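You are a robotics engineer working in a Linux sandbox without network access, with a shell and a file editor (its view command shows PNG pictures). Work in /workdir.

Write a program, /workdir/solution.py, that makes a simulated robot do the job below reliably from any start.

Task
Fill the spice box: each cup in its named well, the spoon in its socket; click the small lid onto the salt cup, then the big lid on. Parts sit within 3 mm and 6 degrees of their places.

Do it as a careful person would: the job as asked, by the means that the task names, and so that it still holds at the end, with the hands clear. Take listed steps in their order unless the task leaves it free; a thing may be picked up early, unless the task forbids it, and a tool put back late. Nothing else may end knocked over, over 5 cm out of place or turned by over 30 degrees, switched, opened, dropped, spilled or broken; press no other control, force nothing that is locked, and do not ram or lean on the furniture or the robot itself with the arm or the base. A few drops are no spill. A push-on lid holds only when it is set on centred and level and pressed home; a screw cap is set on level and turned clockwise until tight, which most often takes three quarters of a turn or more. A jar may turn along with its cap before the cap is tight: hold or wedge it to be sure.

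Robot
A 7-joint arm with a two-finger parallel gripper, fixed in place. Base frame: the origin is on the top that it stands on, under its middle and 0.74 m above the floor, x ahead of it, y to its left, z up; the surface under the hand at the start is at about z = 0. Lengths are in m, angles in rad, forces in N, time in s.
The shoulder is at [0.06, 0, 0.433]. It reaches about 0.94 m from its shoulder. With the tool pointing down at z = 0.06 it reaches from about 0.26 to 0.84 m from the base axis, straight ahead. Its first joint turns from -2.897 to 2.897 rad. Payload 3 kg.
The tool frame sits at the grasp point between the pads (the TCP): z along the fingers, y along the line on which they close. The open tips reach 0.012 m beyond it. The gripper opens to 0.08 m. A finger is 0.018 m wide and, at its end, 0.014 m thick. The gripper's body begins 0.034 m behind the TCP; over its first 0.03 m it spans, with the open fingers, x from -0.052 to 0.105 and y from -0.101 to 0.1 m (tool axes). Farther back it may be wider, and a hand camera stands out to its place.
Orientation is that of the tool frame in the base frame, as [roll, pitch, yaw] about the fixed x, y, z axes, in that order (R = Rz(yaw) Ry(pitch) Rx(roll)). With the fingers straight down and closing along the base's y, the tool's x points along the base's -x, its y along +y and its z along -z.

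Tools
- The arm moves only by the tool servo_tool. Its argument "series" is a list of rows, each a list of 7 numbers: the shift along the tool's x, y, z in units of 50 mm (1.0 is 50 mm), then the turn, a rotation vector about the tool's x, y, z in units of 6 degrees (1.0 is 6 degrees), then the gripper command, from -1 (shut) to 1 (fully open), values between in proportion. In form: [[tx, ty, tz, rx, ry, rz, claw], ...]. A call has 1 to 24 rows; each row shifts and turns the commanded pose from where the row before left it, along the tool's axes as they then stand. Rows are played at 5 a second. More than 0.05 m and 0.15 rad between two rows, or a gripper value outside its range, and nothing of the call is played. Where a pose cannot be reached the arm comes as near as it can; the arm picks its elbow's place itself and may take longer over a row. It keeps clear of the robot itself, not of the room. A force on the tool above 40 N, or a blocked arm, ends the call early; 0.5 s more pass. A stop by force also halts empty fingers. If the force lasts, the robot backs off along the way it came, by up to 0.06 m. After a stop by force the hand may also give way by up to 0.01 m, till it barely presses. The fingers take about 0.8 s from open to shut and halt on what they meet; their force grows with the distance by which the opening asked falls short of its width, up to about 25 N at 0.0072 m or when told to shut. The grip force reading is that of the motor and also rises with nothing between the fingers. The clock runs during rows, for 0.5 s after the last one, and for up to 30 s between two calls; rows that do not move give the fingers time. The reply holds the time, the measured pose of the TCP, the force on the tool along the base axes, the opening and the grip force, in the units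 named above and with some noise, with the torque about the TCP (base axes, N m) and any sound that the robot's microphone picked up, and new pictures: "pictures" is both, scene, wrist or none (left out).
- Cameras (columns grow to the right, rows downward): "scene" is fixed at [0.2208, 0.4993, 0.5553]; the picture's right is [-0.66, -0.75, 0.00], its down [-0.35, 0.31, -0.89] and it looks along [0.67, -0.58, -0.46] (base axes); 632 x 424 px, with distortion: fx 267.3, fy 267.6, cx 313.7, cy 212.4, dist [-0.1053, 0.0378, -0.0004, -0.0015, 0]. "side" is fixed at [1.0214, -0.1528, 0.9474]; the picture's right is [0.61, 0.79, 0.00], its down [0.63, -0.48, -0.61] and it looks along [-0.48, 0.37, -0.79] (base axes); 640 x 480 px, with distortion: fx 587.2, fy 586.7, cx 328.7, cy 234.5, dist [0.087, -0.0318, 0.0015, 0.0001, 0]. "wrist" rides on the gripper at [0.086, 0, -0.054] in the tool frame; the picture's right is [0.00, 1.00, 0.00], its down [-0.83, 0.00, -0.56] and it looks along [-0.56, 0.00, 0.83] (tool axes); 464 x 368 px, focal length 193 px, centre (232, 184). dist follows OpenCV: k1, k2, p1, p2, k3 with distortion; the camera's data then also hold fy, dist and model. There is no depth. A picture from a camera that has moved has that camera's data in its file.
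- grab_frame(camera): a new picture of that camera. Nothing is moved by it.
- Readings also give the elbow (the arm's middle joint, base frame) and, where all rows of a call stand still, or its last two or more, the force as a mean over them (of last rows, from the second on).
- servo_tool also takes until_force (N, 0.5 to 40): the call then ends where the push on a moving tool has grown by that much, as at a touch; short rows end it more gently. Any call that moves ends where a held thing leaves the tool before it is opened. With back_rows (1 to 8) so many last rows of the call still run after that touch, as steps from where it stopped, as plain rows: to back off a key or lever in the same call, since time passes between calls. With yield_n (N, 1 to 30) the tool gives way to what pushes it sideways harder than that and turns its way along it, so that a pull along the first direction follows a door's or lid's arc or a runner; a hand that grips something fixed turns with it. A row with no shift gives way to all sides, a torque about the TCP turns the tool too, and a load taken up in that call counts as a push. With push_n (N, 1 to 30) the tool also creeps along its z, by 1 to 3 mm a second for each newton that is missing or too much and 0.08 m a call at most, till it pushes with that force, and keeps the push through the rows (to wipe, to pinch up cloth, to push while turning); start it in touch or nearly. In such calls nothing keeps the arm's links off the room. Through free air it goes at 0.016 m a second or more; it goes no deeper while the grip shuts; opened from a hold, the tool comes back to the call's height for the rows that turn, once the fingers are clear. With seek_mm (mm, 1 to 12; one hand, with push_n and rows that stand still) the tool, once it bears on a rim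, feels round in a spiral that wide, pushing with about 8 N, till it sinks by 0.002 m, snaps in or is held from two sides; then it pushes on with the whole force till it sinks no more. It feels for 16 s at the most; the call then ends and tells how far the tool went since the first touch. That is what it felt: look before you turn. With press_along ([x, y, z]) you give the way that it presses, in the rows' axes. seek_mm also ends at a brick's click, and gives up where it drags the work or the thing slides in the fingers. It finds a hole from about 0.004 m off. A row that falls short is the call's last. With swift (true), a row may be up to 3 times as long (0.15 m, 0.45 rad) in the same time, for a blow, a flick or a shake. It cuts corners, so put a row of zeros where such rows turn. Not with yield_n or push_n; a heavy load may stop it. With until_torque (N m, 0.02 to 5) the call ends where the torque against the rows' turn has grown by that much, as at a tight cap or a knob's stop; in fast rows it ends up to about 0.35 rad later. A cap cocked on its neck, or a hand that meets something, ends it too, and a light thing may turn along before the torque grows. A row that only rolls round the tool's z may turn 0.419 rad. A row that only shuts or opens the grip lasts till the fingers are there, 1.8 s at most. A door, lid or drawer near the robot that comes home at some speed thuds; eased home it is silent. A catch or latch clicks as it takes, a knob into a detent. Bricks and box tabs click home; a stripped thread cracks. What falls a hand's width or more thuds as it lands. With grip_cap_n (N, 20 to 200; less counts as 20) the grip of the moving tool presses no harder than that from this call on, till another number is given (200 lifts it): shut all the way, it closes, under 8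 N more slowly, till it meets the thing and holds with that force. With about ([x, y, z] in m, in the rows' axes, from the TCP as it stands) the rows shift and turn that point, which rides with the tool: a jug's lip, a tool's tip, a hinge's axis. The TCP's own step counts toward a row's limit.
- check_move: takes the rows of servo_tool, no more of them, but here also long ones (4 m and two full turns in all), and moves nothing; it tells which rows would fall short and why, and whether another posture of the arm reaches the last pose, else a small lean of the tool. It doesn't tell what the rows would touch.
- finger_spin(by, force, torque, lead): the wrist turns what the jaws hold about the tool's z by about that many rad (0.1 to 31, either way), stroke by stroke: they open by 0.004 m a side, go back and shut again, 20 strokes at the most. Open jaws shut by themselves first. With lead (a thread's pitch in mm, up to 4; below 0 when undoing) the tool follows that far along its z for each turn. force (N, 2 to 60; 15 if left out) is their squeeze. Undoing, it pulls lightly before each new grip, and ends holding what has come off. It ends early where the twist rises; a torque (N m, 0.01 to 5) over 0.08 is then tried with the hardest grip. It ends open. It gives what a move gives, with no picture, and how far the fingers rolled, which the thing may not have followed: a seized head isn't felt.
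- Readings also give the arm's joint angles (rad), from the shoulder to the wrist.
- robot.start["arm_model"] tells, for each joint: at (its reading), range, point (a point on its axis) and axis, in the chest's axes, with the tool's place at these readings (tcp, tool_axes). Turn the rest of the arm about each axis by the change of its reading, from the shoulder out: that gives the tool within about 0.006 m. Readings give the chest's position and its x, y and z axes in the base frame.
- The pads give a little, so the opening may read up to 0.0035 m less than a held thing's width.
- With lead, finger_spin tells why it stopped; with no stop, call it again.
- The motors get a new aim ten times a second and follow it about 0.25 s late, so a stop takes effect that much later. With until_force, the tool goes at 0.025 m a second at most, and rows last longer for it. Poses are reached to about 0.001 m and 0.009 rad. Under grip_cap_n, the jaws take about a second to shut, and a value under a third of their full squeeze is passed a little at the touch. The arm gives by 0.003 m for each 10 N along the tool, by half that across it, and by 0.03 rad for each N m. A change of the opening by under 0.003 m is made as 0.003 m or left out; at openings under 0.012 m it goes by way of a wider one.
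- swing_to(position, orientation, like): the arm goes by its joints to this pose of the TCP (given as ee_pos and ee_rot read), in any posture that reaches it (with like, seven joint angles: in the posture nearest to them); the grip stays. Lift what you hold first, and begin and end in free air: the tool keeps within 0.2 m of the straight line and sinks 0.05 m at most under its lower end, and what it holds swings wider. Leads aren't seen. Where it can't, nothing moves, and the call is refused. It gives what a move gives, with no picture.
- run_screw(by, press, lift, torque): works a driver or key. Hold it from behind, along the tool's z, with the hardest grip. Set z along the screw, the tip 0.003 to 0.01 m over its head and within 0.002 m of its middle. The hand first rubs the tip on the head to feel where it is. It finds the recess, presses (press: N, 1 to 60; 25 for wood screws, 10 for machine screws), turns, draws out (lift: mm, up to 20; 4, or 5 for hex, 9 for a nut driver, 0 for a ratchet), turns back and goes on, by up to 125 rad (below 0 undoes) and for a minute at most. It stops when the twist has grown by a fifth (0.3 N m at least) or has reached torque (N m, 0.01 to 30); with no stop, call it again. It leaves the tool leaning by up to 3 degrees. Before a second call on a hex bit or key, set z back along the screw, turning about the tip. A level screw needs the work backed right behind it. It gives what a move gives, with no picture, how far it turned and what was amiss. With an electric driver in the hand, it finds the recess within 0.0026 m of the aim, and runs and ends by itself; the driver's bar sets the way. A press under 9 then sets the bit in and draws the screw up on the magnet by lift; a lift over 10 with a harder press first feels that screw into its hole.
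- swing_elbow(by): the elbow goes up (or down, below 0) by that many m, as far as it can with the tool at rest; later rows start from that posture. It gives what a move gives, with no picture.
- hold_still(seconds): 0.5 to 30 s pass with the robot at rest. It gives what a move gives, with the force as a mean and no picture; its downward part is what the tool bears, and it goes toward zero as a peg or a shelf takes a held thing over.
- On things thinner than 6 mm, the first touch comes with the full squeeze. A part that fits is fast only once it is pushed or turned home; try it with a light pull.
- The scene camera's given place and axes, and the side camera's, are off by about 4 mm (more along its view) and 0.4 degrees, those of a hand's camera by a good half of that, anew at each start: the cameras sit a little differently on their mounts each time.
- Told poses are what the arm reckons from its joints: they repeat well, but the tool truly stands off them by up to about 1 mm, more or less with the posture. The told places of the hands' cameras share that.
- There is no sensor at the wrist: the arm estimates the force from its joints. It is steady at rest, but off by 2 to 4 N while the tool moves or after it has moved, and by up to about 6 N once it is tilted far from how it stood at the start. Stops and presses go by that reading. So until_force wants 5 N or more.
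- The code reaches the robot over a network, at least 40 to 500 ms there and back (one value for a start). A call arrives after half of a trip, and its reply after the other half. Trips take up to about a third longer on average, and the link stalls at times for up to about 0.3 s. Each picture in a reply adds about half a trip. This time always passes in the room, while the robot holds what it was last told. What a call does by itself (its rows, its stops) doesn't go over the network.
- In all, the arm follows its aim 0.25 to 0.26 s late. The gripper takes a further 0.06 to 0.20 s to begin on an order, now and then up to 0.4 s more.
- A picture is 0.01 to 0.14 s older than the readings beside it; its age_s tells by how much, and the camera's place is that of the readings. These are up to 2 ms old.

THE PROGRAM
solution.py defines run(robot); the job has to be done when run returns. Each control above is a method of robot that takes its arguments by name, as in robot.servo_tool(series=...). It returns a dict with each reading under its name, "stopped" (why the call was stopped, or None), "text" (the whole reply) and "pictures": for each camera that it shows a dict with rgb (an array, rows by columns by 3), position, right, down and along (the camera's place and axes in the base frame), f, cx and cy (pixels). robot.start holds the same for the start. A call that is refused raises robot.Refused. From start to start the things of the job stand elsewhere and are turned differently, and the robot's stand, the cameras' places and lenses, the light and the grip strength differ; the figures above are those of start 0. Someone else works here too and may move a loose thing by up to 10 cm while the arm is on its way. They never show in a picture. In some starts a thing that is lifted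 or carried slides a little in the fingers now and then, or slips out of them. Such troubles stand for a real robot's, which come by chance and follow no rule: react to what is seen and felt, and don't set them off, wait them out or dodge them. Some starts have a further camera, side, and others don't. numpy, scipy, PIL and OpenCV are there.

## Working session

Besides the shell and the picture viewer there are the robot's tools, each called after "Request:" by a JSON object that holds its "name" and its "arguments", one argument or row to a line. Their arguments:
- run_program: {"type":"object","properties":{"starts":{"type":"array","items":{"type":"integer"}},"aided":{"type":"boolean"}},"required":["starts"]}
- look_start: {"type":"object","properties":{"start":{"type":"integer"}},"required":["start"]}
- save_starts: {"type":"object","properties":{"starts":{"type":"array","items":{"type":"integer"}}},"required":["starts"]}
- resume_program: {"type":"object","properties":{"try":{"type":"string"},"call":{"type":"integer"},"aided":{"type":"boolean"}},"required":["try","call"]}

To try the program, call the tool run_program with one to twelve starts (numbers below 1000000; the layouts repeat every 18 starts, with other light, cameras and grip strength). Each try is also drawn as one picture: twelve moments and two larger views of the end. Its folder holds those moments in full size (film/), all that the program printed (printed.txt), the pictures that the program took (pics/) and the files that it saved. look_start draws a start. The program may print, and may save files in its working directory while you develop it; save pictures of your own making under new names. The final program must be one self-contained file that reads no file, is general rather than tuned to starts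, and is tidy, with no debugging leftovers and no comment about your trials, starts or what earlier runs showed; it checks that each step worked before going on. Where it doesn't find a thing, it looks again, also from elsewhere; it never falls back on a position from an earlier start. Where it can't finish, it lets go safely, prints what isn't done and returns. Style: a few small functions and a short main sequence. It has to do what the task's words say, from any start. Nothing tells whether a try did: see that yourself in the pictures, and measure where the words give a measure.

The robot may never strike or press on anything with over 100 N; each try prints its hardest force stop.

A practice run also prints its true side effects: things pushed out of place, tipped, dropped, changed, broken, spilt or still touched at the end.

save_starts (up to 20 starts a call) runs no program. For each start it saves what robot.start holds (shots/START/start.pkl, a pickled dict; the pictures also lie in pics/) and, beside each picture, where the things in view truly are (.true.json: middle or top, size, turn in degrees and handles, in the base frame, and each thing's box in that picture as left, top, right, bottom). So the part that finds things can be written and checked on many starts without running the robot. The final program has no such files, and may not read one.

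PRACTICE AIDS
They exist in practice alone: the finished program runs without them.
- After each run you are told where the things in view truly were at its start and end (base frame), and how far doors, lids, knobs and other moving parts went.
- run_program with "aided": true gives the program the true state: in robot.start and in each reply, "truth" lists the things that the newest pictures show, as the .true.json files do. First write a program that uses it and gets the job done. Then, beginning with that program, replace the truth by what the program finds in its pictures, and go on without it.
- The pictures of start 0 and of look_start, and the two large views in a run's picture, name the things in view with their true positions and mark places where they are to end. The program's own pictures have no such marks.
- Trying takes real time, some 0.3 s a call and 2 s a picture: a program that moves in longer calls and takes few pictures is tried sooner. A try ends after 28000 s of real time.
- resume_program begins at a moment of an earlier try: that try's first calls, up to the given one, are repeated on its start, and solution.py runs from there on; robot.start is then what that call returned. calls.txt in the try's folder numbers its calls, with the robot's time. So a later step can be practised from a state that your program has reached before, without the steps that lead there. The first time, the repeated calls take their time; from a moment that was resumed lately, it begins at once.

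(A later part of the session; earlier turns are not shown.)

```bash
cd /workdir; cat dev/sol.py
```

```text
"""Fill the spice box: the cups, the spoon, the small lid, then the big lid.

The fixed cameras tell roughly where things are.  The hand camera is calibrated on the
box and then measures each part and its place just before they are handled.

A pose is (x, y, z, heading, tilt).  The hand camera looks along the heading, the fingers
close across it, and a positive tilt swings the fingertips towards it.
"""

from collections import namedtuple

import cv2
import numpy as np
from scipy.ndimage import gaussian_filter1d, maximum_filter
from scipy.optimize import least_squares, linear_sum_assignment
from scipy.signal import fftconvolve
from scipy.spatial.transform import Rotation

DEG = np.pi / 180
UP = np.array([0.0, 0.0, 1.0, 0.0, 0.0])

# The robot.
SHOULDER = np.array([0.06, 0.0, 0.433])
STAND_MIDDLE, STAND_HALF, STAND_TOP = np.array([-0.0235, 0.0475]), np.array([0.1735, 0.1725]), 0.10
CAMERA, SIGHT = np.array([0.086, 0.0, -0.054]), np.array([-0.33, 0.0, 0.944])
ROWS_ABOVE_FINGERS, ROWS_ABOVE_PALM = 235, 335
CARRY_Z = 0.125

# Each thing is known by one ring, with its radius and its height z at the start.  A part is
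# gripped at grip_z, reads as width between the fingers and sits higher by rise in its place.
Kind = namedtuple("Kind", "radius z top grip_z width opening release rise tilts knob", defaults=[None] * 7)
CUP = Kind(0.0262, 0.0475, 0.050, 0.045, 0.0535, 0.068, 0.059, 0.002, range(-40, 26, 5))
SPOON = Kind(0.012, 0.028, 0.061, 0.050, 0.0044, 0.030, 0.010, 0.002, range(-20, 11, 5))
SMALL_LID = Kind(0.0295, 0.014, 0.026, 0.028, 0.0146, 0.040, 0.030, 0.038, range(-15, 11, 5), (0.0075, 0.0, 0.012))
BIG_LID = Kind(0.106, 0.020, 0.030, 0.043, 0.031, 0.060, 0.050, 0.044, range(-45, 21, 5), (0.0155, 0.007, 0.029))
BOX = Kind(0.1025, 0.0535, 0.054)
WELL_ORBIT, LABEL_RADIUS, LABEL_Z = 0.0667, 0.0245, 0.0057
SOCKET_ORBIT, SOCKET_Z = 0.0857, 0.032

# Colours of the spices and their labels: log red/green, log green/blue, log brightness.
SPICES = {
    "salt": (0.03, 0.06, 4.95),
    "turmeric": (0.35, 1.00, 4.35),
    "mustard": (0.07, 0.05, 3.80),
    "lentils": (0.56, 0.52, 4.40),
    "fennel": (-0.08, 0.47, 4.40),
    "chilli": (0.76, 0.13, 4.10),
    "cumin": (0.21, 0.26, 4.10),
}
COLOUR_SPREAD = np.array([0.08, 0.12, 0.35])
KINDS = {**dict.fromkeys(SPICES, CUP), "spoon": SPOON, "small lid": SMALL_LID, "big lid": BIG_LID, "box": BOX}


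class Stuck(Exception):
    """The job cannot go on."""


# ---------------------------------------------------------------- geometry


def at(point, z):
    return np.array([point[0], point[1], z])


def polar(radius, angle):
    x, y = radius * np.cos(angle), radius * np.sin(angle)
    return np.stack([x, y, np.zeros_like(x)], -1)


def circle(centre, radius, count=72):
    return centre + polar(radius, np.arange(count) * 2 * np.pi / count)


def apart(a, b):
    return np.linalg.norm(a[..., :2] - b[..., :2], axis=-1)


def bearing(point):
    return np.arctan2(point[..., 1], point[..., 0] - SHOULDER[0])


def unwind(heading, point):
    """The same heading, counted within the last joint's range at that point."""
    lowest = bearing(point) - 135 * DEG
    return lowest + (heading - lowest) % (2 * np.pi)


def rotation(pose):
    return Rotation.from_euler("yz", np.stack([np.pi - pose[..., 4], pose[..., 3]], -1))


def reach_margin(poses):
    """How far the wrist's centre stays inside the arm's reach at each pose."""
    along = rotation(poses).apply([0, 0, 1])
    flange = poses[:, :3] - 0.207 * along
    out = polar(1.0, bearing(flange))
    out -= along * (out * along).sum(1, keepdims=True)
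    wrist = flange - 0.088 * out / np.linalg.norm(out, axis=1, keepdims=True) - SHOULDER
    span = np.linalg.norm(wrist, axis=1)
    return np.min([span - 0.21, 0.715 - span, np.hypot(*wrist[:, :2].T) - 0.145], 0)


def within_reach(pose):
    """The nearest pose on the same bearing that the arm reaches with ease."""
    poses = np.tile(pose, (140, 1))
    poses[:, :3] = at(SHOULDER, pose[2]) + polar(np.linspace(0.2, 0.895, 140), bearing(pose))
    poses = np.vstack([pose, poses])
    return poses[np.argmin(apart(poses, pose) + 10 * np.maximum(0.02 - reach_margin(poses), 0))]


def from_stand(points):
    """The level vector from the robot's stand to each point."""
    offset = points[..., :2] - STAND_MIDDLE
    return offset - np.clip(offset, -STAND_HALF, STAND_HALF)


def hand_points(opening):
    """Points on the fingers, the palm and the camera, in the tool's axes."""
    blocks = [
        ((-0.009, 0.009, 3), (opening / 2, opening / 2 + 0.014, 2), (-0.006, 0.012, 2)),
        ((-0.010, 0.010, 2), (opening / 2, opening / 2 + 0.026, 2), (-0.025, -0.025, 1)),
        ((-0.033, 0.033, 4), (0.008, 0.102, 6), (-0.070, -0.034, 2)),
        ((-0.052, -0.052, 1), (0.0, 0.030, 3), (-0.070, -0.034, 2)),
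        ((0.068, 0.105, 3), (0.0, 0.020, 2), (-0.036, -0.036, 1)),
    ]
    half = np.vstack([np.stack(np.meshgrid(*[np.linspace(*side) for side in block]), -1).reshape(-1, 3) for block in blocks])
    return np.vstack([half, half * [1, -1, 1]])


def clearance(poses, opening, obstacles):
    """The hand's least distance, at each pose, from the stand and from upright tubes."""
    points = poses[:, None, :3] + hand_points(opening) @ rotation(poses).as_matrix().transpose(0, 2, 1)
    room = np.maximum(np.linalg.norm(from_stand(points), axis=-1), points[..., 2] - STAND_TOP) - 0.005
    for centre, inner, outer, top in [(SHOULDER, -1, 0.10, 1.0), *obstacles]:
        off = apart(points, centre)
        room = np.minimum(room, np.max([off - outer, inner - off, points[..., 2] - top], 0))
    return room.min(1)


def best_pose(point, headings, tilt, opening, obstacles, lift):
    """The cost and pose of the heading that suits this point best; the cost is infinite if none does."""
    poses = np.array([[*point, unwind(heading, point), tilt] for heading in headings])
    room = clearance(poses, opening, obstacles)
    reach = np.minimum(reach_margin(poses), reach_margin(poses + lift * UP))
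    twist = abs(poses[:, 3] - bearing(point) - 45 * DEG)
    cost = 400 * np.maximum(0.008 - room, 0) + 200 * np.maximum(0.025 - reach, 0) + 0.3 * twist + 3 * abs(tilt)
    cost[(room < 0.0005) | (reach < 0) | (twist > 148 * DEG)] = np.inf
    return cost.min(), poses[cost.argmin()]


# ---------------------------------------------------------------- pictures


class View:
    """A picture with its camera; mount is the camera's true shift and turn from its told place."""

    def __init__(self, picture, mount=(0.0,) * 6, rows=None):
        self.picture, self.mount, self.rows = picture, np.array(mount), rows
        self.place = np.array(picture["position"])
        self.axes = np.column_stack([picture[key] for key in ("right", "down", "along")])
        self.image = np.log(picture["rgb"].astype(np.float32) + 6)

    def project(self, points):
        turn = Rotation.from_rotvec(self.mount[3:]).as_matrix()
        local = ((points - self.place) @ self.axes - self.mount[:3]) @ turn
        flat = np.clip(local[..., :2] / np.maximum(local[..., 2:], 1e-3), -3, 3)
        k1, k2, p1, p2, k3 = self.picture.get("dist", np.zeros(5))
        r2 = (flat**2).sum(-1, keepdims=True)
        flat = flat * (1 + r2 * (k1 + r2 * (k2 + r2 * k3)) + 2 * flat @ [[p2], [p1]]) + r2 * [p2, p1]
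        focal = self.picture["f"]
        return flat * [focal, self.picture.get("fy", focal)] + [self.picture["cx"], self.picture["cy"]]

    def sample(self, pixels):
        """Log colours at these pixels, NaN where the picture does not show them."""
        grid = pixels.reshape(-1, pixels.shape[-2], 2).astype(np.float32)
        colours = cv2.remap(self.image[: self.rows], grid, None, cv2.INTER_LINEAR, borderValue=(np.nan,) * 3)
        return colours.reshape(*pixels.shape[:-1], 3)

    def patch(self, centre, radii):
        """Samples, in the terms of SPICES, on level circles about centre."""
        red, green, blue = self.sample(self.project(np.vstack([circle(centre, r, 20) for r in radii]))).T
        samples = np.column_stack([red - green, green - blue, (red + green + blue) / 3])
        samples = samples[~np.isnan(red)]
        return samples if len(samples) > 10 * len(radii) else np.full((1, 3), np.nan)

    def plan(self, centre, half, step):
        """A level grid about centre and the log colours seen on it."""
        ticks = np.arange(-int(half / step), int(half / step) + 1) * step
        grid = centre + np.stack([*np.meshgrid(ticks, ticks), np.zeros((len(ticks),) * 2)], -1)
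        return grid, self.sample(self.project(grid))

    def rings(self, centre, radius, reach):
        """Level rings of this radius within reach of centre, as (score, middle), the best first."""
        step = max(radius / 30, reach / 220)
        grid, colours = self.plan(centre, reach + radius, step)
        colours = cv2.GaussianBlur(colours, (5, 5), 0.8)
        slope = np.gradient(colours, axis=1) + 1j * np.gradient(colours, axis=0)
        seen = ~np.isnan(slope[..., 0])
        slope = np.nan_to_num(slope)
        edges = (slope**2).sum(-1) / ((abs(slope) ** 2).sum(-1) + 0.003)
        span = np.arange(-int(radius / step) - 3, int(radius / step) + 4)
        spokes = span + 1j * span[:, None]
        band = np.exp(-0.5 * (abs(spokes) - radius / step) ** 2)
        band /= band.sum()
        score = fftconvolve(edges, band * np.exp(-2j * np.angle(spokes)), "same").real
        score /= np.maximum(fftconvolve(seen, band, "same"), 0.7)
        peaks = (score == maximum_filter(score, 9)) & (score > 0.35) & (apart(grid, centre) < reach)
        return sorted(zip(score[peaks], grid[peaks]), key=lambda peak: -peak[0])

    def trace(self, points, bright, reach):
        """Across a loop of points, the strongest bright line or else step from dark to light.

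        Returns the loop's outward normals, the pixels found and how far each can be trusted.
        """
        loop = self.project(points)
        normals = (np.roll(loop, -1, 0) - np.roll(loop, 1, 0))[:, ::-1] * [-1, 1]
        normals /= np.linalg.norm(normals, axis=1, keepdims=True) + 1e-9
        steps = np.arange(-reach - 4, reach + 4.1, 0.25)
        profile = self.sample(loop[:, None] + steps[:, None] * normals[:, None])
        if bright:
            response = -25 * gaussian_filter1d(profile.mean(-1), 5, order=2, truncate=3.2)
        else:
            blue = np.exp(profile[..., 2])
            response = 4 * gaussian_filter1d(blue / blue.mean(1, keepdims=True), 4, order=1)
        response, steps = np.nan_to_num(response[:, 16:-16]), steps[16:-16]
        shift = steps[response.argmax(1)]
        weights = np.clip(response.max(1) / 0.08, 0, 1) * (abs(shift) < reach)
        return normals, loop + shift[:, None] * normals, weights


def fit(outline, guess, spread, reaches=(5, 3, 2)):
    """Fit outline(values), a list of (view, loop of points, bright), to the pictures.

    Returns the values and the share of the outline that the pictures bear out.
    """
    guess, spread = np.array(guess, float), np.array(spread)
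    change = np.zeros(len(guess))
    for reach in reaches:
        traces = [view.trace(points, bright, reach) for view, points, bright in outline(guess + change * spread)]
        normals, found, weights = (np.concatenate(part) for part in zip(*traces))

        def misses(change):
            loops = np.vstack([view.project(points) for view, points, _ in outline(guess + change * spread)])
            return ((loops - found) * normals).sum(1)

        def residuals(change):
            miss = misses(change) / (0.25 * reach)
            return np.append(weights * miss / (1 + miss**2) ** 0.4, change)

        change = least_squares(residuals, change).x
    return guess + change * spread, np.mean(weights * (abs(misses(change)) < 1))


def part_outline(view, kind, centre):
    """A cup's bright rim, or the silhouette of a lid's dark knob."""
    if kind is CUP:
        return [(view, circle(centre, kind.radius), True)]
    radius, foot, top = kind.knob
    points = circle(centre, radius, 48)
    far = (points - centre) @ at(centre - view.place, 0.0) > 0
    return [(view, points + np.outer(np.where(far, top, foot), UP[:3]), False)]


def fit_part(view, kind, guess, spread):
    return fit(lambda centre: part_outline(view, kind, centre), guess, spread)


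def spice_misfit(view, centre):
    """How unlike each spice the colour about centre is."""
    colour = np.median(view.patch(centre, (0.005, 0.011, 0.016)), 0)
    misfit = np.linalg.norm((colour - list(SPICES.values())) / COLOUR_SPREAD, axis=1)
    return dict(zip(SPICES, np.fmin(misfit, 5.0)))


def has_knob(view, centre, face, height):
    """Whether a dark knob stands on the middle of a face with these radii."""
    knob = view.patch(centre + [0, 0, height], (0.002, 0.004))
    return np.median(view.patch(centre, face)[:, 2]) - np.median(knob[:, 2]) > 0.55


def has_brass(view, centre):
    return np.percentile(view.patch(at(centre, 0.048), (0.001, 0.003))[:, 1], 70) > 0.6


def looks_like(view, name, centre, score):
    """Whether the ring at centre belongs to the named thing."""
    kind = KINDS[name]
    if kind is CUP:
        misfit = spice_misfit(view, centre)
        plain = not has_knob(view, centre, (0.014, 0.019), 0.0)
        return score > 0.5 and plain and misfit[name] == min(misfit.values()) < 4
    face = kind.radius * np.array([0.55, 0.7, 0.85])
    samples = view.patch(centre, face)
    red, yellow, _ = np.median(samples, 0)
    if kind is SPOON:
        return 0.1 < red < 0.6 and -0.05 < yellow < 0.5 and has_brass(view, centre)
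    grey = abs(red - 0.06) < 0.22 and abs(yellow - 0.1) < 0.25
    if kind is BOX:
        samples = view.patch(centre, (0.035, 0.05, 0.065, 0.08))
        return grey and np.percentile(samples[:, 0] + samples[:, 1], 93) > 0.45 and samples[:, 2].std() > 0.25
    return score > 0.5 and grey and has_knob(view, centre, face, 0.2 * kind.radius) and samples[:, 2].std() < 0.4


def spoon_bowl(view, holder):
    """The middle and direction of the brass bowl over the holder, seen from above."""
    grid, colours = view.plan(at(holder, 0.048), 0.016, 0.0004)
    brass = grid[colours[..., 1] - colours[..., 2] > 0.55][:, :2]
    if len(brass) < 100:
        raise Stuck("the spoon's bowl is not to be seen")
    x, y = np.linalg.eigh(np.cov(brass.T))[1][:, 1]
    return at(brass.mean(0), SPOON.z), np.arctan2(y, x)


# ---------------------------------------------------------------- the arm


class Arm:
    """Turns poses into servo rows and keeps track of the commanded pose."""

    def __init__(self, robot):
        self.robot, self.reply = robot, robot.start
        self.mount = np.zeros(6)
        self.claw = 1.0
        self.sounds = []
        self.take_measured()

    def measured(self):
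        return np.array(self.reply["ee_pos"]), Rotation.from_euler("xyz", self.reply["ee_rot"])

    def take_measured(self):
        point, self.turn = self.measured()
        _, across, along = self.turn.as_matrix().T
< truncated lines 334-455 >
...")

    def place_of(self, name, box=None):
        """The middle of the part's ring when it sits in its place."""
        x, y, yaw = (*self.where["box"][:2], self.box_yaw) if box is None else box
        kind = KINDS[name]
        orbit = 0.0 if name not in self.angles else SOCKET_ORBIT if kind is SPOON else WELL_ORBIT
        return np.array([x, y, kind.z + kind.rise]) + polar(orbit, yaw + self.angles.get(name, 0.0))

    def box_outline(self, view, box, label_radius=LABEL_RADIUS):
        """The box's rim, the rims of the cups in it and the coloured labels that still show."""
        loops = [(view, circle(at(box, BOX.z), BOX.radius, 120), True)]
        for name in SPICES:
            centre = self.place_of(name, box)
            if name in self.placed:
                loops.append((view, circle(centre, CUP.radius, 12), True))
            elif name != "salt":
                loops.append((view, circle(at(centre, LABEL_Z), label_radius, 30), False))
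        return loops

    def well_misfits(self, view, z):
        """For each spice, how unlike it the colour is at every 2 degrees round the box."""
        misfits = [spice_misfit(view, point) for point in circle(at(self.where["box"], z), WELL_ORBIT, 180)]
        return {name: np.array([misfit[name] for misfit in misfits]) for name in SPICES if name != "salt"}

    def read_labels(self, view):
        """Tell the wells apart by their labels, and find the dark socket between two of them."""
        misfits = self.well_misfits(view, LABEL_Z)
        table = np.array(list(misfits.values()))
        phase = gaussian_filter1d(table.min(0).reshape(6, 30).sum(0), 3, mode="wrap").argmin()
        self.box_yaw = phase * 2 * DEG
        self.angles = dict(zip(misfits, linear_sum_assignment(table[:, phase::30])[1] * 60 * DEG))

    def find_socket(self, views):
        def brightness(angle):
            point = at(self.where["box"], SOCKET_Z - 0.002) + polar(SOCKET_ORBIT, self.box_yaw + angle)
            return np.nanmean([np.median(view.patch(point, (0.002, 0.004))[:, 2]) for view in views])

        self.angles["spoon"] = min(np.arange(30, 360, 60) * DEG, key=brightness)

    def calibrate(self, views):
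        """Fit the hand camera's mount and the box's pose to views from all sides."""

        def outline(values, rims=True):
            for view in views:
                view.mount = values[4:]
            loops = [loop for view in views for loop in self.box_outline(view, values[:3], values[3])]
            return [loop for loop in loops if rims or not loop[2]]

        values = [*self.where["box"][:2], self.box_yaw, LABEL_RADIUS, *self.arm.mount]
        spread = [0.01, 0.01, 0.1, 0.0003, 0.004, 0.004, 0.008, 0.005, 0.005, 0.005]
        values, _ = fit(lambda values: outline(values, rims=False), values, spread, (14, 8, 4))
        values, support = fit(outline, values, spread, (4, 3, 2))
        if support < 0.4:
            raise Stuck("the box does not fit its pictures")
        self.where["box"], self.box_yaw, self.arm.mount = at(values, BOX.z), values[2], values[4:]

    def measure_box(self, heading, tilt):
        """Update the box's pose from a new view."""
        last = self.where["box"]
        view = self.find("box", heading, tilt)
        if apart(self.where["box"], last) > 0.006:
            labels, cups = self.well_misfits(view, LABEL_Z), self.well_misfits(view, CUP.z)
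            shifted = [np.roll((cups if name in self.placed else labels)[name], -round(self.angles[name] / (2 * DEG))) for name in labels]
            self.box_yaw = gaussian_filter1d(sum(shifted), 3, mode="wrap").argmin() * 2 * DEG
        guess = [*self.where["box"][:2], self.box_yaw]
        values, _ = fit(lambda box: self.box_outline(view, box), guess, [0.005, 0.005, 0.05])
        self.where["box"], self.box_yaw = at(values, BOX.z), values[2]
        return view

    def survey(self):
        """Find every thing, read the labels and calibrate the hand camera."""
        views = self.arm.fixed_views()
        for name in ("box", "big lid", *SPICES):
            any(self.spot(view, name, self.where.get("box", SHOULDER), 0.9 if KINDS[name] is not CUP else 0.65) for view in views)
        if "box" not in self.where:
            self.search("box", self.arm.pose)
        ahead = bearing(self.where["box"])
        views = [self.find("box", ahead - 85 * DEG, 0.0)]
        self.read_labels(views[0])
        for turn, distance in ((-85, 0.14), (0, 0.22), (95, 0.22), (95, 0.14), (180, 0.22)):
            views.append(self.arm.look_at(self.where["box"], ahead + turn * DEG, 0.0, distance))
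        self.calibrate(views)
        self.find_socket(views)
        cups = [self.where[name] for name in SPICES if name in self.where]
        tray = np.median(cups, 0) if cups else self.where["box"]
        view = self.arm.look_at(tray, bearing(tray) + 10 * DEG, 0.0, 0.32)
        for name in (*SPICES, "small lid", "spoon"):
            if not self.spot(view, name, tray, 0.3):
                self.search(name, tray)
        if "big lid" not in self.where:
            self.search("big lid", self.where["box"])

    # ------------------------------------------------------------ planning

    def obstacles(self, name):
        """Everything but the named part, as upright tubes: middle, inner and outer radius, top."""
        tubes = [(self.where["box"], BOX.radius - 0.001, BOX.radius + 0.002, BOX.top)]
        for other, kind in KINDS.items():
            if other not in (name, "box"):
                centre = self.place_of(other) if other in self.placed else self.where[other]
                tubes.append((centre, -1, kind.radius + 0.001, kind.top + centre[2] - kind.z))
        return tubes

    def plan(self, name, goal):
        """The cost, grasp pose and release pose for a move of the part's ring to goal."""
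        kind, obstacles = KINDS[name], self.obstacles(name)
        from_headings = to_headings = self.box_yaw + np.arange(0, 360, 5) * DEG
        if kind is SPOON:
            from_headings = self.spoon_yaw + np.array([0, np.pi])
            to_headings = self.box_yaw + self.angles[name] + np.array([-0.5, 0.5]) * np.pi
        plans = []
        for tilt in np.array(kind.tilts) * DEG:
            above = [0, 0, kind.grip_z - kind.z + 0.006 * abs(tilt)]
            pick_cost, grasp = best_pose(self.where[name] + above, from_headings, tilt, kind.opening, obstacles, 0.012)
            put_cost, release = best_pose(goal + above, to_headings, tilt, kind.width, obstacles, 0.04)
            plans.append((pick_cost + put_cost, grasp, release))
        return min(plans, key=lambda plan: plan[0])

    def goal_of(self, name):
        """Where the part's ring is let go; the spoon slides down the last of its socket by itself."""
        return self.place_of(name) + [0, 0, 0.015 * (name == "spoon")]

    def next_cup(self):
        """Salt first, while the middle well has room round it; then whichever is easiest."""
        left = [name for name in SPICES if name not in self.placed]
        return "salt" if "salt" in left else min(left, key=lambda name: self.plan(name, self.goal_of(name))[0])

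    def route(self, name):
        """The plan to the part's place or, if no one grip suits both ends, to a vacant spot on the way."""
        cost, grasp, release = self.plan(name, self.goal_of(name))
        if cost < np.inf:
            return grasp, release, None
        others = [centre for centre, *_ in self.obstacles(name)] + [self.where[name]]
        spots = [spot for spot in self.vacant if name in SPICES and apart(np.array(others), spot).min() > 0.07]
        for spot in sorted(spots, key=lambda spot: abs(apart(spot, SHOULDER) - 0.5)):
            cost, grasp, release = self.plan(name, spot)
            if cost < np.inf:
                return grasp, release, spot
        raise Stuck(f"the {name} is out of the hand's reach")

    # ------------------------------------------------------------ handling

    def measure_part(self, name):
        """Update the part's place from a close view with the hand turned as it will grasp."""
        kind = KINDS[name]
        if kind is SPOON:
            self.find(name, unwind(self.arm.pose[3], self.where[name]), 0.0)
            ahead = self.arm.pose[3]
            view = self.arm.look_at(at(self.where[name], 0.048) + polar(0.035, ahead), ahead, 0.0, 0.12)
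            self.where[name], self.spoon_yaw = spoon_bowl(view, self.where[name])
        else:
            view = self.find(name, *self.route(name)[0][3:])
            self.where[name], _ = fit_part(view, kind, self.where[name], [0.005, 0.005, 0.0001])

    def pick(self, name, grasp, release):
        """Take the part and lift it; True if it is then in the fingers."""
        arm, kind = self.arm, KINDS[name]
        approach = np.append(-rotation(grasp).apply([0, 0, 0.09 - grasp[2]]), [0, 0])
        arm.claw = kind.opening / 0.04 - 1
        arm.travel(grasp + approach)
        if arm.probe(grasp, 6) and arm.pose[2] > grasp[2] + 0.003:
            arm.move(grasp + approach)
            return False
        arm.grip(0.0)
        if arm.holds(kind):
            gap = self.where[name] - arm.measured()[0]
            self.offset = np.array([gap @ polar(1.0, grasp[3]), 0.0, gap[2]])
            away = from_stand(grasp)
            rest = grasp + np.append(away * max((kind.radius + 0.02) / np.linalg.norm(away) - 1, 0), [0, 0, 0])
            self.held = (name, rest)
            arm.move(grasp + 0.008 * UP, rest + 0.008 * UP, step=0.01)
            if self.still_held():
                arm.move(rest + 0.012 * UP, rest + approach, step=0.02)
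            if self.still_held():
                return True
        self.open_and_rise(kind.opening)
        return False

    def still_held(self):
        if self.held and not self.arm.holds(KINDS[self.held[0]]):
            self.held = None
        return self.held is not None

    def open_and_rise(self, opening):
        self.held = None
        self.arm.grip(opening)
        self.arm.move(self.arm.pose + max(0.09 - self.arm.pose[2], 0.03) * UP, step=0.02)

    def set_down(self, pose):
        """Stand the held part on what lies under pose, and let go."""
        kind = KINDS[self.held[0]]
        self.arm.travel(pose + 0.03 * UP)
        self.arm.probe(pose - 0.012 * UP, 6)
        self.open_and_rise(kind.opening)

    def measure_held(self, view, kind):
        """Update where the part sits in the fingers."""
        point, heading = self.arm.measured()[0], Rotation.from_euler("z", self.arm.pose[3])
        view.rows = ROWS_ABOVE_PALM

        def outline(offset):
            return [(view, circle(point + heading.apply(offset), kind.radius), True)]

        offset, support = fit(outline, self.offset, [0.001, 0.0003, 0.003], (7, 4, 2))
        if support > 0.3:
            self.offset = offset

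    def seat(self, name, release):
        """Lower the held part into its place, feeling round for the way in; True once it is home."""
        arm, kind = self.arm, KINDS[name]
        heading = Rotation.from_euler("z", release[3])
        home = np.array([*self.goal_of(name) - heading.apply(self.offset), *release[3:]])
        arm.travel(home + max(0.035, 0.105 - home[2]) * UP)
        if kind is BIG_LID:
            arm.move(arm.pose, pictures="wrist")
        arm.probe(home + 0.02 * UP, 7)
        for poke in range(13):
            aim = home + np.append(polar(0.0011 * np.sqrt(poke), release[3] + 2.4 * poke), [0, 0])
            if poke:
                arm.move(arm.pose + (home[2] + 0.02 - arm.pose[2]) * UP, aim + 0.02 * UP, step=0.01)
            if not self.still_held():
                return False
            arm.sounds.clear()
            arm.probe(aim - 0.006 * UP * (kind is not SPOON), 7)
            if arm.measured()[0][2] < home[2] + 0.006 and (kind in (CUP, SPOON) or self.press_home()):
                return self.still_held()
        arm.move(arm.pose + (home[2] + 0.02 - arm.pose[2]) * UP)
        return False

    def press_home(self):
        """Press the lid down; True if it was heard to click."""
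        top = self.arm.pose
        self.arm.probe(top - 0.016 * UP, 24)
        return any("snap" in sound for sound in self.arm.sounds)

    def put(self, name, release):
        """Carry the held part to its place; True if it was let go there."""
        kind = KINDS[name]
        for _ in range(2):
            if kind is not BIG_LID:
                view = self.measure_box(*release[3:])
                if not self.still_held():
                    return False
                if kind in (CUP, SMALL_LID):
                    self.measure_held(view, kind)
            self.where[name] = self.place_of(name)
            if self.seat(name, release) or not self.still_held():
                self.open_and_rise(kind.release)
                return True
        self.where[name] = at(self.held[1], kind.z)
        self.set_down(self.held[1])
        return False

    def in_place(self, name):
        """Whether a new picture shows the part sitting in its place."""
        kind, heading = KINDS[name], self.arm.pose[3]
        view = self.arm.look_at(self.where["box"], heading, 0.0, 0.2) if kind is BIG_LID else self.measure_box(heading, 0.0)
        place = self.place_of(name)
        if kind is SPOON:
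            return has_brass(view, place)
        centre, support = fit_part(view, kind, place, [0.003, 0.003, 0.003])
        return support > 0.3 and np.linalg.norm(centre - place) < 0.005 and looks_like(view, name, centre, 1.0)

    def deliver(self, name):
        """Bring one part to its place, starting over whenever a step does not work."""
        for _ in range(7):
            if name == "big lid":
                self.measure_box(*self.route(name)[1][3:])
            self.measure_part(name)
            origin = self.where[name]
            grasp, release, spot = self.route(name)
            if not self.pick(name, grasp, release):
                continue
            if name in SPICES:
                self.vacant.append(origin)
            if spot is not None:
                self.set_down(release)
                self.where[name] = spot
            elif self.put(name, release) and self.in_place(name):
                self.placed.append(name)
                return
        raise Stuck(f"the {name} does not go into its place")

    def stand_clear(self):
        if self.still_held():
            self.set_down(self.held[1])
        self.arm.move(within_reach(self.arm.pose + max(0.2 - self.arm.pose[2], 0) * UP))


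def run(robot):
    job = Job(robot)
    try:
        job.survey()
        for _ in SPICES:
            job.deliver(job.next_cup())
        for name in ("spoon", "small lid", "big lid"):
            job.deliver(name)
    except (Stuck, robot.Refused) as trouble:
        left = [name for name in KINDS if name != "box" and name not in job.placed]
        print(f"Stopped: {trouble}. Not in place: {', '.join(left)}.")
    job.stand_clear()
```

```bash
cd /workdir; cat dev/wrap.py; cat dev/mk.sh; cat dev/common.py; ls runs | tail -20
```

```text
# ================= development wrapper =================
import pickle as _pk, traceback as _tb
np.set_printoptions(precision=4, suppress=True, linewidth=220)
_f = open("dbg.txt", "w")
_LOG, _TR, _S = [], {}, {"tag": "", "job": None, "t": 0}
_N = {**{n: n + " cup" for n in SPICES}, "spoon": "spice spoon", "box": "spice box", "small lid": "small lid", "big lid": "big lid"}
def _P(*a): print("%6.1f" % _S["t"], *a, file=_f, flush=True)
class _Proxy:
    def __init__(s, r):
        s.r = r; s.start = r.start; s.Refused = r.Refused; s.n = 0; s.note(r.start, "start", {})
    def note(s, rep, what, kw):
        _S["t"] = rep.get("t", _S["t"])
        for t in rep.get("truth", []):
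            old = _TR.get(t["name"])
            if old and t["name"] in _N.values() and max(t["foot_top_z"][0], old["foot_top_z"][0]) < 0.0045 and np.linalg.norm(np.subtract(old["centre"], t["centre"])) > 0.004: _P("  MOVED", t["name"], old["centre"], t["centre"])
            _TR[t["name"]] = t
        j = _S["job"]
        e = {k: v for k, v in rep.items() if k not in ("text", "truth", "arm_model")}
        e.update(what=what, tag=_S["tag"], n=s.n, opts={k: v for k, v in kw.items() if k != "series"})
        if j: e["pose"] = j.arm.pose.copy()
        if rep.get("pictures"):
            e["truth"] = dict(_TR)
            if j: e.update(where=dict(j.where), yaw=j.box_yaw, angles=dict(j.angles), placed=list(j.placed), mount=j.arm.mount.copy(), pose=j.arm.pose.copy(), offset=j.offset.copy(), held=j.held and j.held[0])
        _LOG.append(e)
        if rep.get("stopped") and "row's line" not in rep["stopped"]: _P("  STOP", rep["stopped"][:90], rep["ee_pos"])
        if rep.get("heard"): _P("  heard", rep["heard"])
        return rep
    def __getattr__(s, name):
        def call(**kw):
            s.n += 1
            return s.note(getattr(s.r, name)(**kw), name, kw)
        return call
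def _err(name, p):
    t = _TR.get(_N[name])
    return "" if t is None else "err %s" % ((np.array(p[:2]) - t["centre"][:2]) * 1000).round(1)
def _hook(cls, name, after=None, tag=False):
    old = getattr(cls, name)
    def new(self, *a, **k):
        prev = _S["tag"]
        if isinstance(self, Job): _S["job"] = self
        if tag: _S["tag"] = (prev + "/" if prev else "") + name + " " + (a[0] if a and isinstance(a[0], str) else "")
        try: out = old(self, *a, **k)
        finally: _S["tag"] = prev
        if after: after(self, a, out)
        return out
    setattr(cls, name, new)
_d = lambda p: "%s h%+.0f t%+.0f r%.3f" % (p[:3].round(4), np.degrees(p[3] - bearing(p)), np.degrees(p[4]), apart(p, SHOULDER))
_hook(Job, "survey", lambda s, a, o: _P("SURVEY", {n: _err(n, p)[4:] for n, p in s.where.items()}, {n: round(np.degrees(v + s.box_yaw)) for n, v in s.angles.items()}), True)
_hook(Job, "calibrate", lambda s, a, o: _P("mount", (s.arm.mount[:3] * 1000).round(2), np.degrees(s.arm.mount[3:]).round(2), _err("box", s.where["box"])))
_hook(Job, "search", lambda s, a, o: _P("  SEARCH", a[0], s.where[a[0]]), True)
_hook(Job, "measure_box", lambda s, a, o: _P("  box", s.where["box"][:2], "%.2f" % np.degrees(s.box_yaw), _err("box", s.where["box"])), True)
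_hook(Job, "measure_part", lambda s, a, o: _P("PART", a[0], s.where[a[0]], _err(a[0], s.where[a[0]]), "yaw %.0f" % np.degrees(s.spoon_yaw) if a[0] == "spoon" else ""), True)
_hook(Job, "pick", lambda s, a, o: _P("  pick", "ok" if o else "FAILED", _d(a[1]), "->", _d(a[2]), "off", (s.offset * 1000).round(1), "q", np.round(s.arm.reply["joint angles"], 1)), True)
_hook(Job, "measure_held", lambda s, a, o: _P("  held", (s.offset * 1000).round(1)))
_hook(Job, "seat", lambda s, a, o: _P("  seat", "ok" if o else "FAILED"))
_hook(Job, "put", None, True)
_hook(Job, "in_place", lambda s, a, o: _P("  in_place", "ok" if o else "FAILED", _TR.get(_N[a[0]], {}).get("centre"), _TR.get(_N[a[0]], {}).get("tilt")), True)
_hook(Job, "set_down", lambda s, a, o: _P("  SETDOWN", _d(a[0])), True)
_hook(Arm, "take_measured", lambda s, a, o: _P("  resync", _d(s.pose)) if _S["job"] else None)
_hook(Arm, "probe", lambda s, a, o: _P("    probe", a[1], "touch" if o else "free", ((s.measured()[0] - a[0][:3]) * 1000).round(1), "F", s.reply["ft_force"]) if (o or not _S["tag"].startswith("pick")) else None)
_run = run
def run(robot):
    try: _run(_Proxy(robot))
    except Exception:
        _P(_tb.format_exc()); print(_tb.format_exc()[-400:])
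    finally: _pk.dump(_LOG, open("log.pkl", "wb"))
#!/bin/sh
cat /workdir/dev/sol.py /workdir/dev/wrap.py > /workdir/solution.py
import pickle,json,os,glob
import numpy as np, cv2
def load(s):
    d=pickle.load(open(f'/workdir/shots/{s}/start.pkl','rb'))
    T={}
    for f in glob.glob(f'/workdir/shots/{s}/pics/*.true.json'):
        for t in json.load(open(f))['things']:
            T[t['name']]=t
    return d,T
def mont(ims,cols,pad=2):
    h=max(i.shape[0] for i in ims); w=max(i.shape[1] for i in ims)
    rows=(len(ims)+cols-1)//cols
    M=np.zeros((rows*(h+pad),cols*(w+pad),3),np.uint8)
    for k,i in enumerate(ims):
        if i.ndim==2: i=np.dstack([i]*3)
        r,c=divmod(k,cols); M[r*(h+pad):r*(h+pad)+i.shape[0],c*(w+pad):c*(w+pad)+i.shape[1]]=i
    return M
def save(name,im):
    cv2.imwrite('/workdir/viz/'+name+'.png',im[...,::-1] if im.ndim==3 else im)
def rlog(run): return pickle.load(open(glob.glob(f'/workdir/runs/{run:03d}_*/log.pkl')[0],'rb'))
def up(im,k): return cv2.resize(im,None,fx=k,fy=k,interpolation=cv2.INTER_CUBIC)
def proj(c,P):
    P=np.asarray(P,float); d=P-c['position']
    z=d@c['along']; x=d@c['right']/z; y=d@c['down']/z
    if c.get('dist') is not None:
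        k1,k2,p1,p2,k3=c['dist']; r2=x*x+y*y; g=1+r2*(k1+r2*(k2+r2*k3))
        x,y=x*g+2*p1*x*y+p2*(r2+2*x*x), y*g+p1*(r2+2*y*y)+2*p2*x*y
    return np.stack([c['f']*x+c['cx'],c.get('fy',c['f'])*y+c['cy']],-1)
def ray(c,u,v):
    p=np.array([[[u,v]]],float)
    K=np.array([[c['f'],0,c['cx']],[0,c.get('fy',c['f']),c['cy']],[0,0,1]])
    x,y=cv2.undistortPoints(p,K,np.array(c.get('dist',np.zeros(5)),float))[0,0]
    d=x*c['right']+y*c['down']+c['along']; return d/np.linalg.norm(d)
def onz(c,u,v,z):
    d=ray(c,u,v); return c['position']+d*(z-c['position'][2])/d[2]
def tri(obs):
    A=np.zeros((3,3));b=np.zeros(3)
    for c,u,v in obs:
        d=ray(c,u,v);M=np.eye(3)-np.outer(d,d);A+=M;b+=M@c['position']
    return np.linalg.solve(A,b)
def top(c,cen,z,half,res):
    g=np.arange(-half,half,res); X,Y=np.meshgrid(cen[0]+g,cen[1]-g)
    uv=proj(c,np.dstack([X,Y,np.full_like(X,z)])).astype(np.float32)
    return cv2.remap(c['rgb'],uv[...,0],uv[...,1],cv2.INTER_CUBIC)
def circ(cen,r,z,n=90):
    a=np.linspace(0,2*np.pi,n,endpoint=False); return np.stack([cen[0]+r*np.cos(a),cen[1]+r*np.sin(a),np.full(n,z)],-1)
def samp(im,uv):
    from scipy.ndimage import map_coordinates as mc
    if im.ndim==2: return mc(im.astype(float),[uv[...,1],uv[...,0]],order=1,mode='nearest')
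    return np.stack([samp(im[...,k],uv) for k in range(im.shape[2])],-1)
np.set_printoptions(precision=4,suppress=True,linewidth=200)
def slog(run,start): return pickle.load(open(f'/workdir/runs/{run:03d}_start{start}/log.pkl','rb'))
006_start7
006_start8
007_start10
007_start22
007_start23
007_start25
007_start26
007_start28
007_start33
007_start5
008_start25
009_start25
010_start10
010_start7
011_start0
011_start10
011_start12
011_start2
011_start3
011_start4
```

```bash
cd /workdir; sed -n 330,460p dev/sol.py
```

```text
    def take_measured(self):
        point, self.turn = self.measured()
        _, across, along = self.turn.as_matrix().T
        heading = unwind(np.arctan2(-across[0], across[1]), point)
        self.pose = np.array([*point, heading, np.arctan2(along @ polar(1.0, heading), -along[2])])

    def rows_to(self, pose, step):
        shift, spin = pose[:3] - self.pose[:3], (self.turn.inv() * rotation(pose)).as_rotvec()
        count = int(max(np.linalg.norm(shift) / step, np.linalg.norm(spin) / 0.14)) + 1
        turns = self.turn * Rotation.from_rotvec(np.outer(np.arange(count), spin / count))
        self.pose, self.turn = pose, rotation(pose)
        return [[*row, *spin / count / (6 * DEG), self.claw] for row in turns.inv().apply(shift) / count / 0.05]

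    def move(self, *poses, step=0.035, **options):
        """Go through the poses in straight lines; True unless the move was stopped."""
        start = self.pose[:3]
        rows = np.vstack([self.rows_to(pose, step) for pose in poses]).tolist()
        for first in range(0, len(rows), 24):
            self.reply = self.robot.servo_tool(series=rows[first : first + 24], **options)
            self.sounds.append(str(self.reply.get("heard")))
            if self.reply["stopped"]:
                break
        stop = self.reply["stopped"]
        if stop and "row's line" in stop:
            line = self.pose[:3] - start
            self.pose = np.array([*start + line * (line @ (self.measured()[0] - start)) / (line @ line), *self.pose[3:]])
        elif stop:
            self.take_measured()
        return not stop

    def arrive(self, *poses):
        """Move in free air, and correct the tool until it stands at the last pose."""
        goal = poses[-1]
        for _ in range(3):
            self.move(*poses)
            point, turn = self.measured()
            if np.linalg.norm(point - goal[:3]) < 0.003 and (turn.inv() * rotation(goal)).magnitude() < 0.02:
                return
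            self.take_measured()
            poses = [goal]
        raise Stuck("the arm does not get to its pose")

    def travel(self, goal):
        """Rise, swing round the base at a height and radius that are free, and go to goal."""
        start, end = (within_reach(pose + max(CARRY_Z - pose[2], 0) * UP) for pose in (self.pose, goal))
        ends = np.array([[apart(pose, SHOULDER), bearing(pose), *pose[2:]] for pose in (start, end)])
        count = int(max(np.linalg.norm(end[:3] - start[:3]) / 0.03, np.linalg.norm(end[3:] - start[3:]) / 0.12)) + 2
        arc = [np.array([*at(SHOULDER, z) + polar(r, angle), *rest]) for r, angle, z, *rest in np.linspace(*ends, count)]
        self.arrive(*map(within_reach, arc), goal)

    def probe(self, goal, force):
        """Feel the way to goal; True if something was touched first."""
        return not self.move(goal, step=0.005, until_force=force)

    def grip(self, opening):
        self.claw = opening / 0.04 - 1
        self.move(self.pose)

    def holds(self, kind):
        return abs(self.reply["finger_gap"] - kind.width) < 0.0025 and self.reply["grip_force"] > 8

    def look_at(self, point, heading, tilt, distance):
        """A hand picture of point from that far."""
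        pose = np.array([*point, heading, tilt])
        pose[:3] -= rotation(pose).apply(CAMERA + distance * SIGHT)
        pose = within_reach(pose + max(CARRY_Z - pose[2], 0) * UP)
        pose[3] = np.clip(unwind(heading, point), bearing(pose) - 105 * DEG, bearing(pose) + 195 * DEG)
        self.travel(pose)
        self.move(pose, pictures="wrist")
        return View(self.reply["pictures"]["wrist"], self.mount, ROWS_ABOVE_FINGERS)

    def fixed_views(self):
        names = [name for name in self.robot.start["pictures"] if name != "wrist"]
        return [View(self.robot.grab_frame(camera=name)["pictures"][name]) for name in names]


# ---------------------------------------------------------------- the job


class Job:
    def __init__(self, robot):
        self.arm = Arm(robot)
        self.where = {}  # the middle of each thing's ring, as last seen
        self.box_yaw = self.spoon_yaw = 0.0
        self.angles = {}  # of the wells and the socket, about the box's middle
        self.placed = []
        self.vacant = []  # spots that cups were taken from
        self.held = None  # the part in the fingers, and where it may be set down
        self.offset = np.zeros(3)  # from the TCP to the held part's ring: ahead, left, up

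    # ------------------------------------------------------------ finding

    def spot(self, view, name, near, reach):
        """Note the thing's place if the view shows it within reach of near."""
        kind = KINDS[name]
        for score, centre in view.rings(at(near, kind.z), kind.radius, reach):
            box = self.where.get("box", SHOULDER)
            on_box = kind is not BOX and apart(centre, box) < BOX.radius < apart(self.where.get(name, SHOULDER), box)
            if not on_box and 0.12 < apart(centre, SHOULDER) < 0.95 and looks_like(view, name, centre, score):
                self.where[name] = centre
                return True
        return False

    def search(self, name, near):
        """Look for a thing from high up, from several places and with every camera."""
        for swing, turn in ((0, 0), (0, 170), (0.45, 80), (-0.45, 10), (-0.2, -80)):
            point = at(SHOULDER, 0.03) + polar(apart(near, SHOULDER), bearing(near) + swing)
            view = self.arm.look_at(point, bearing(point) + turn * DEG, 0.0, 0.3)
            if self.spot(view, name, point, 0.3):
                return
            if KINDS[name] is not SPOON and any(self.spot(v, name, near, 0.6) for v in self.arm.fixed_views()):
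                return
        raise Stuck(f"the {name} is nowhere to be seen")

    def find(self, name, heading, tilt):
        """A close view of the thing, following it if it has been moved."""
        distance = {SPOON: 0.15, BOX: 0.22, BIG_LID: 0.24}.get(KINDS[name], 0.17)
        for _ in range(5):
            last = self.where[name]
            view = self.arm.look_at(last, heading, tilt, distance)
            if not (self.spot(view, name, last, 0.02) or self.spot(view, name, last, 0.13)):
                self.search(name, last)
            elif apart(self.where[name], last) < 0.012:
                return view
        raise Stuck(f"the {name} cannot be made out")

    def place_of(self, name, box=None):
        """The middle of the part's ring when it sits in its place."""
        x, y, yaw = (*self.where["box"][:2], self.box_yaw) if box is None else box
        kind = KINDS[name]
        orbit = 0.0 if name not in self.angles else SOCKET_ORBIT if kind is SPOON else WELL_ORBIT
```

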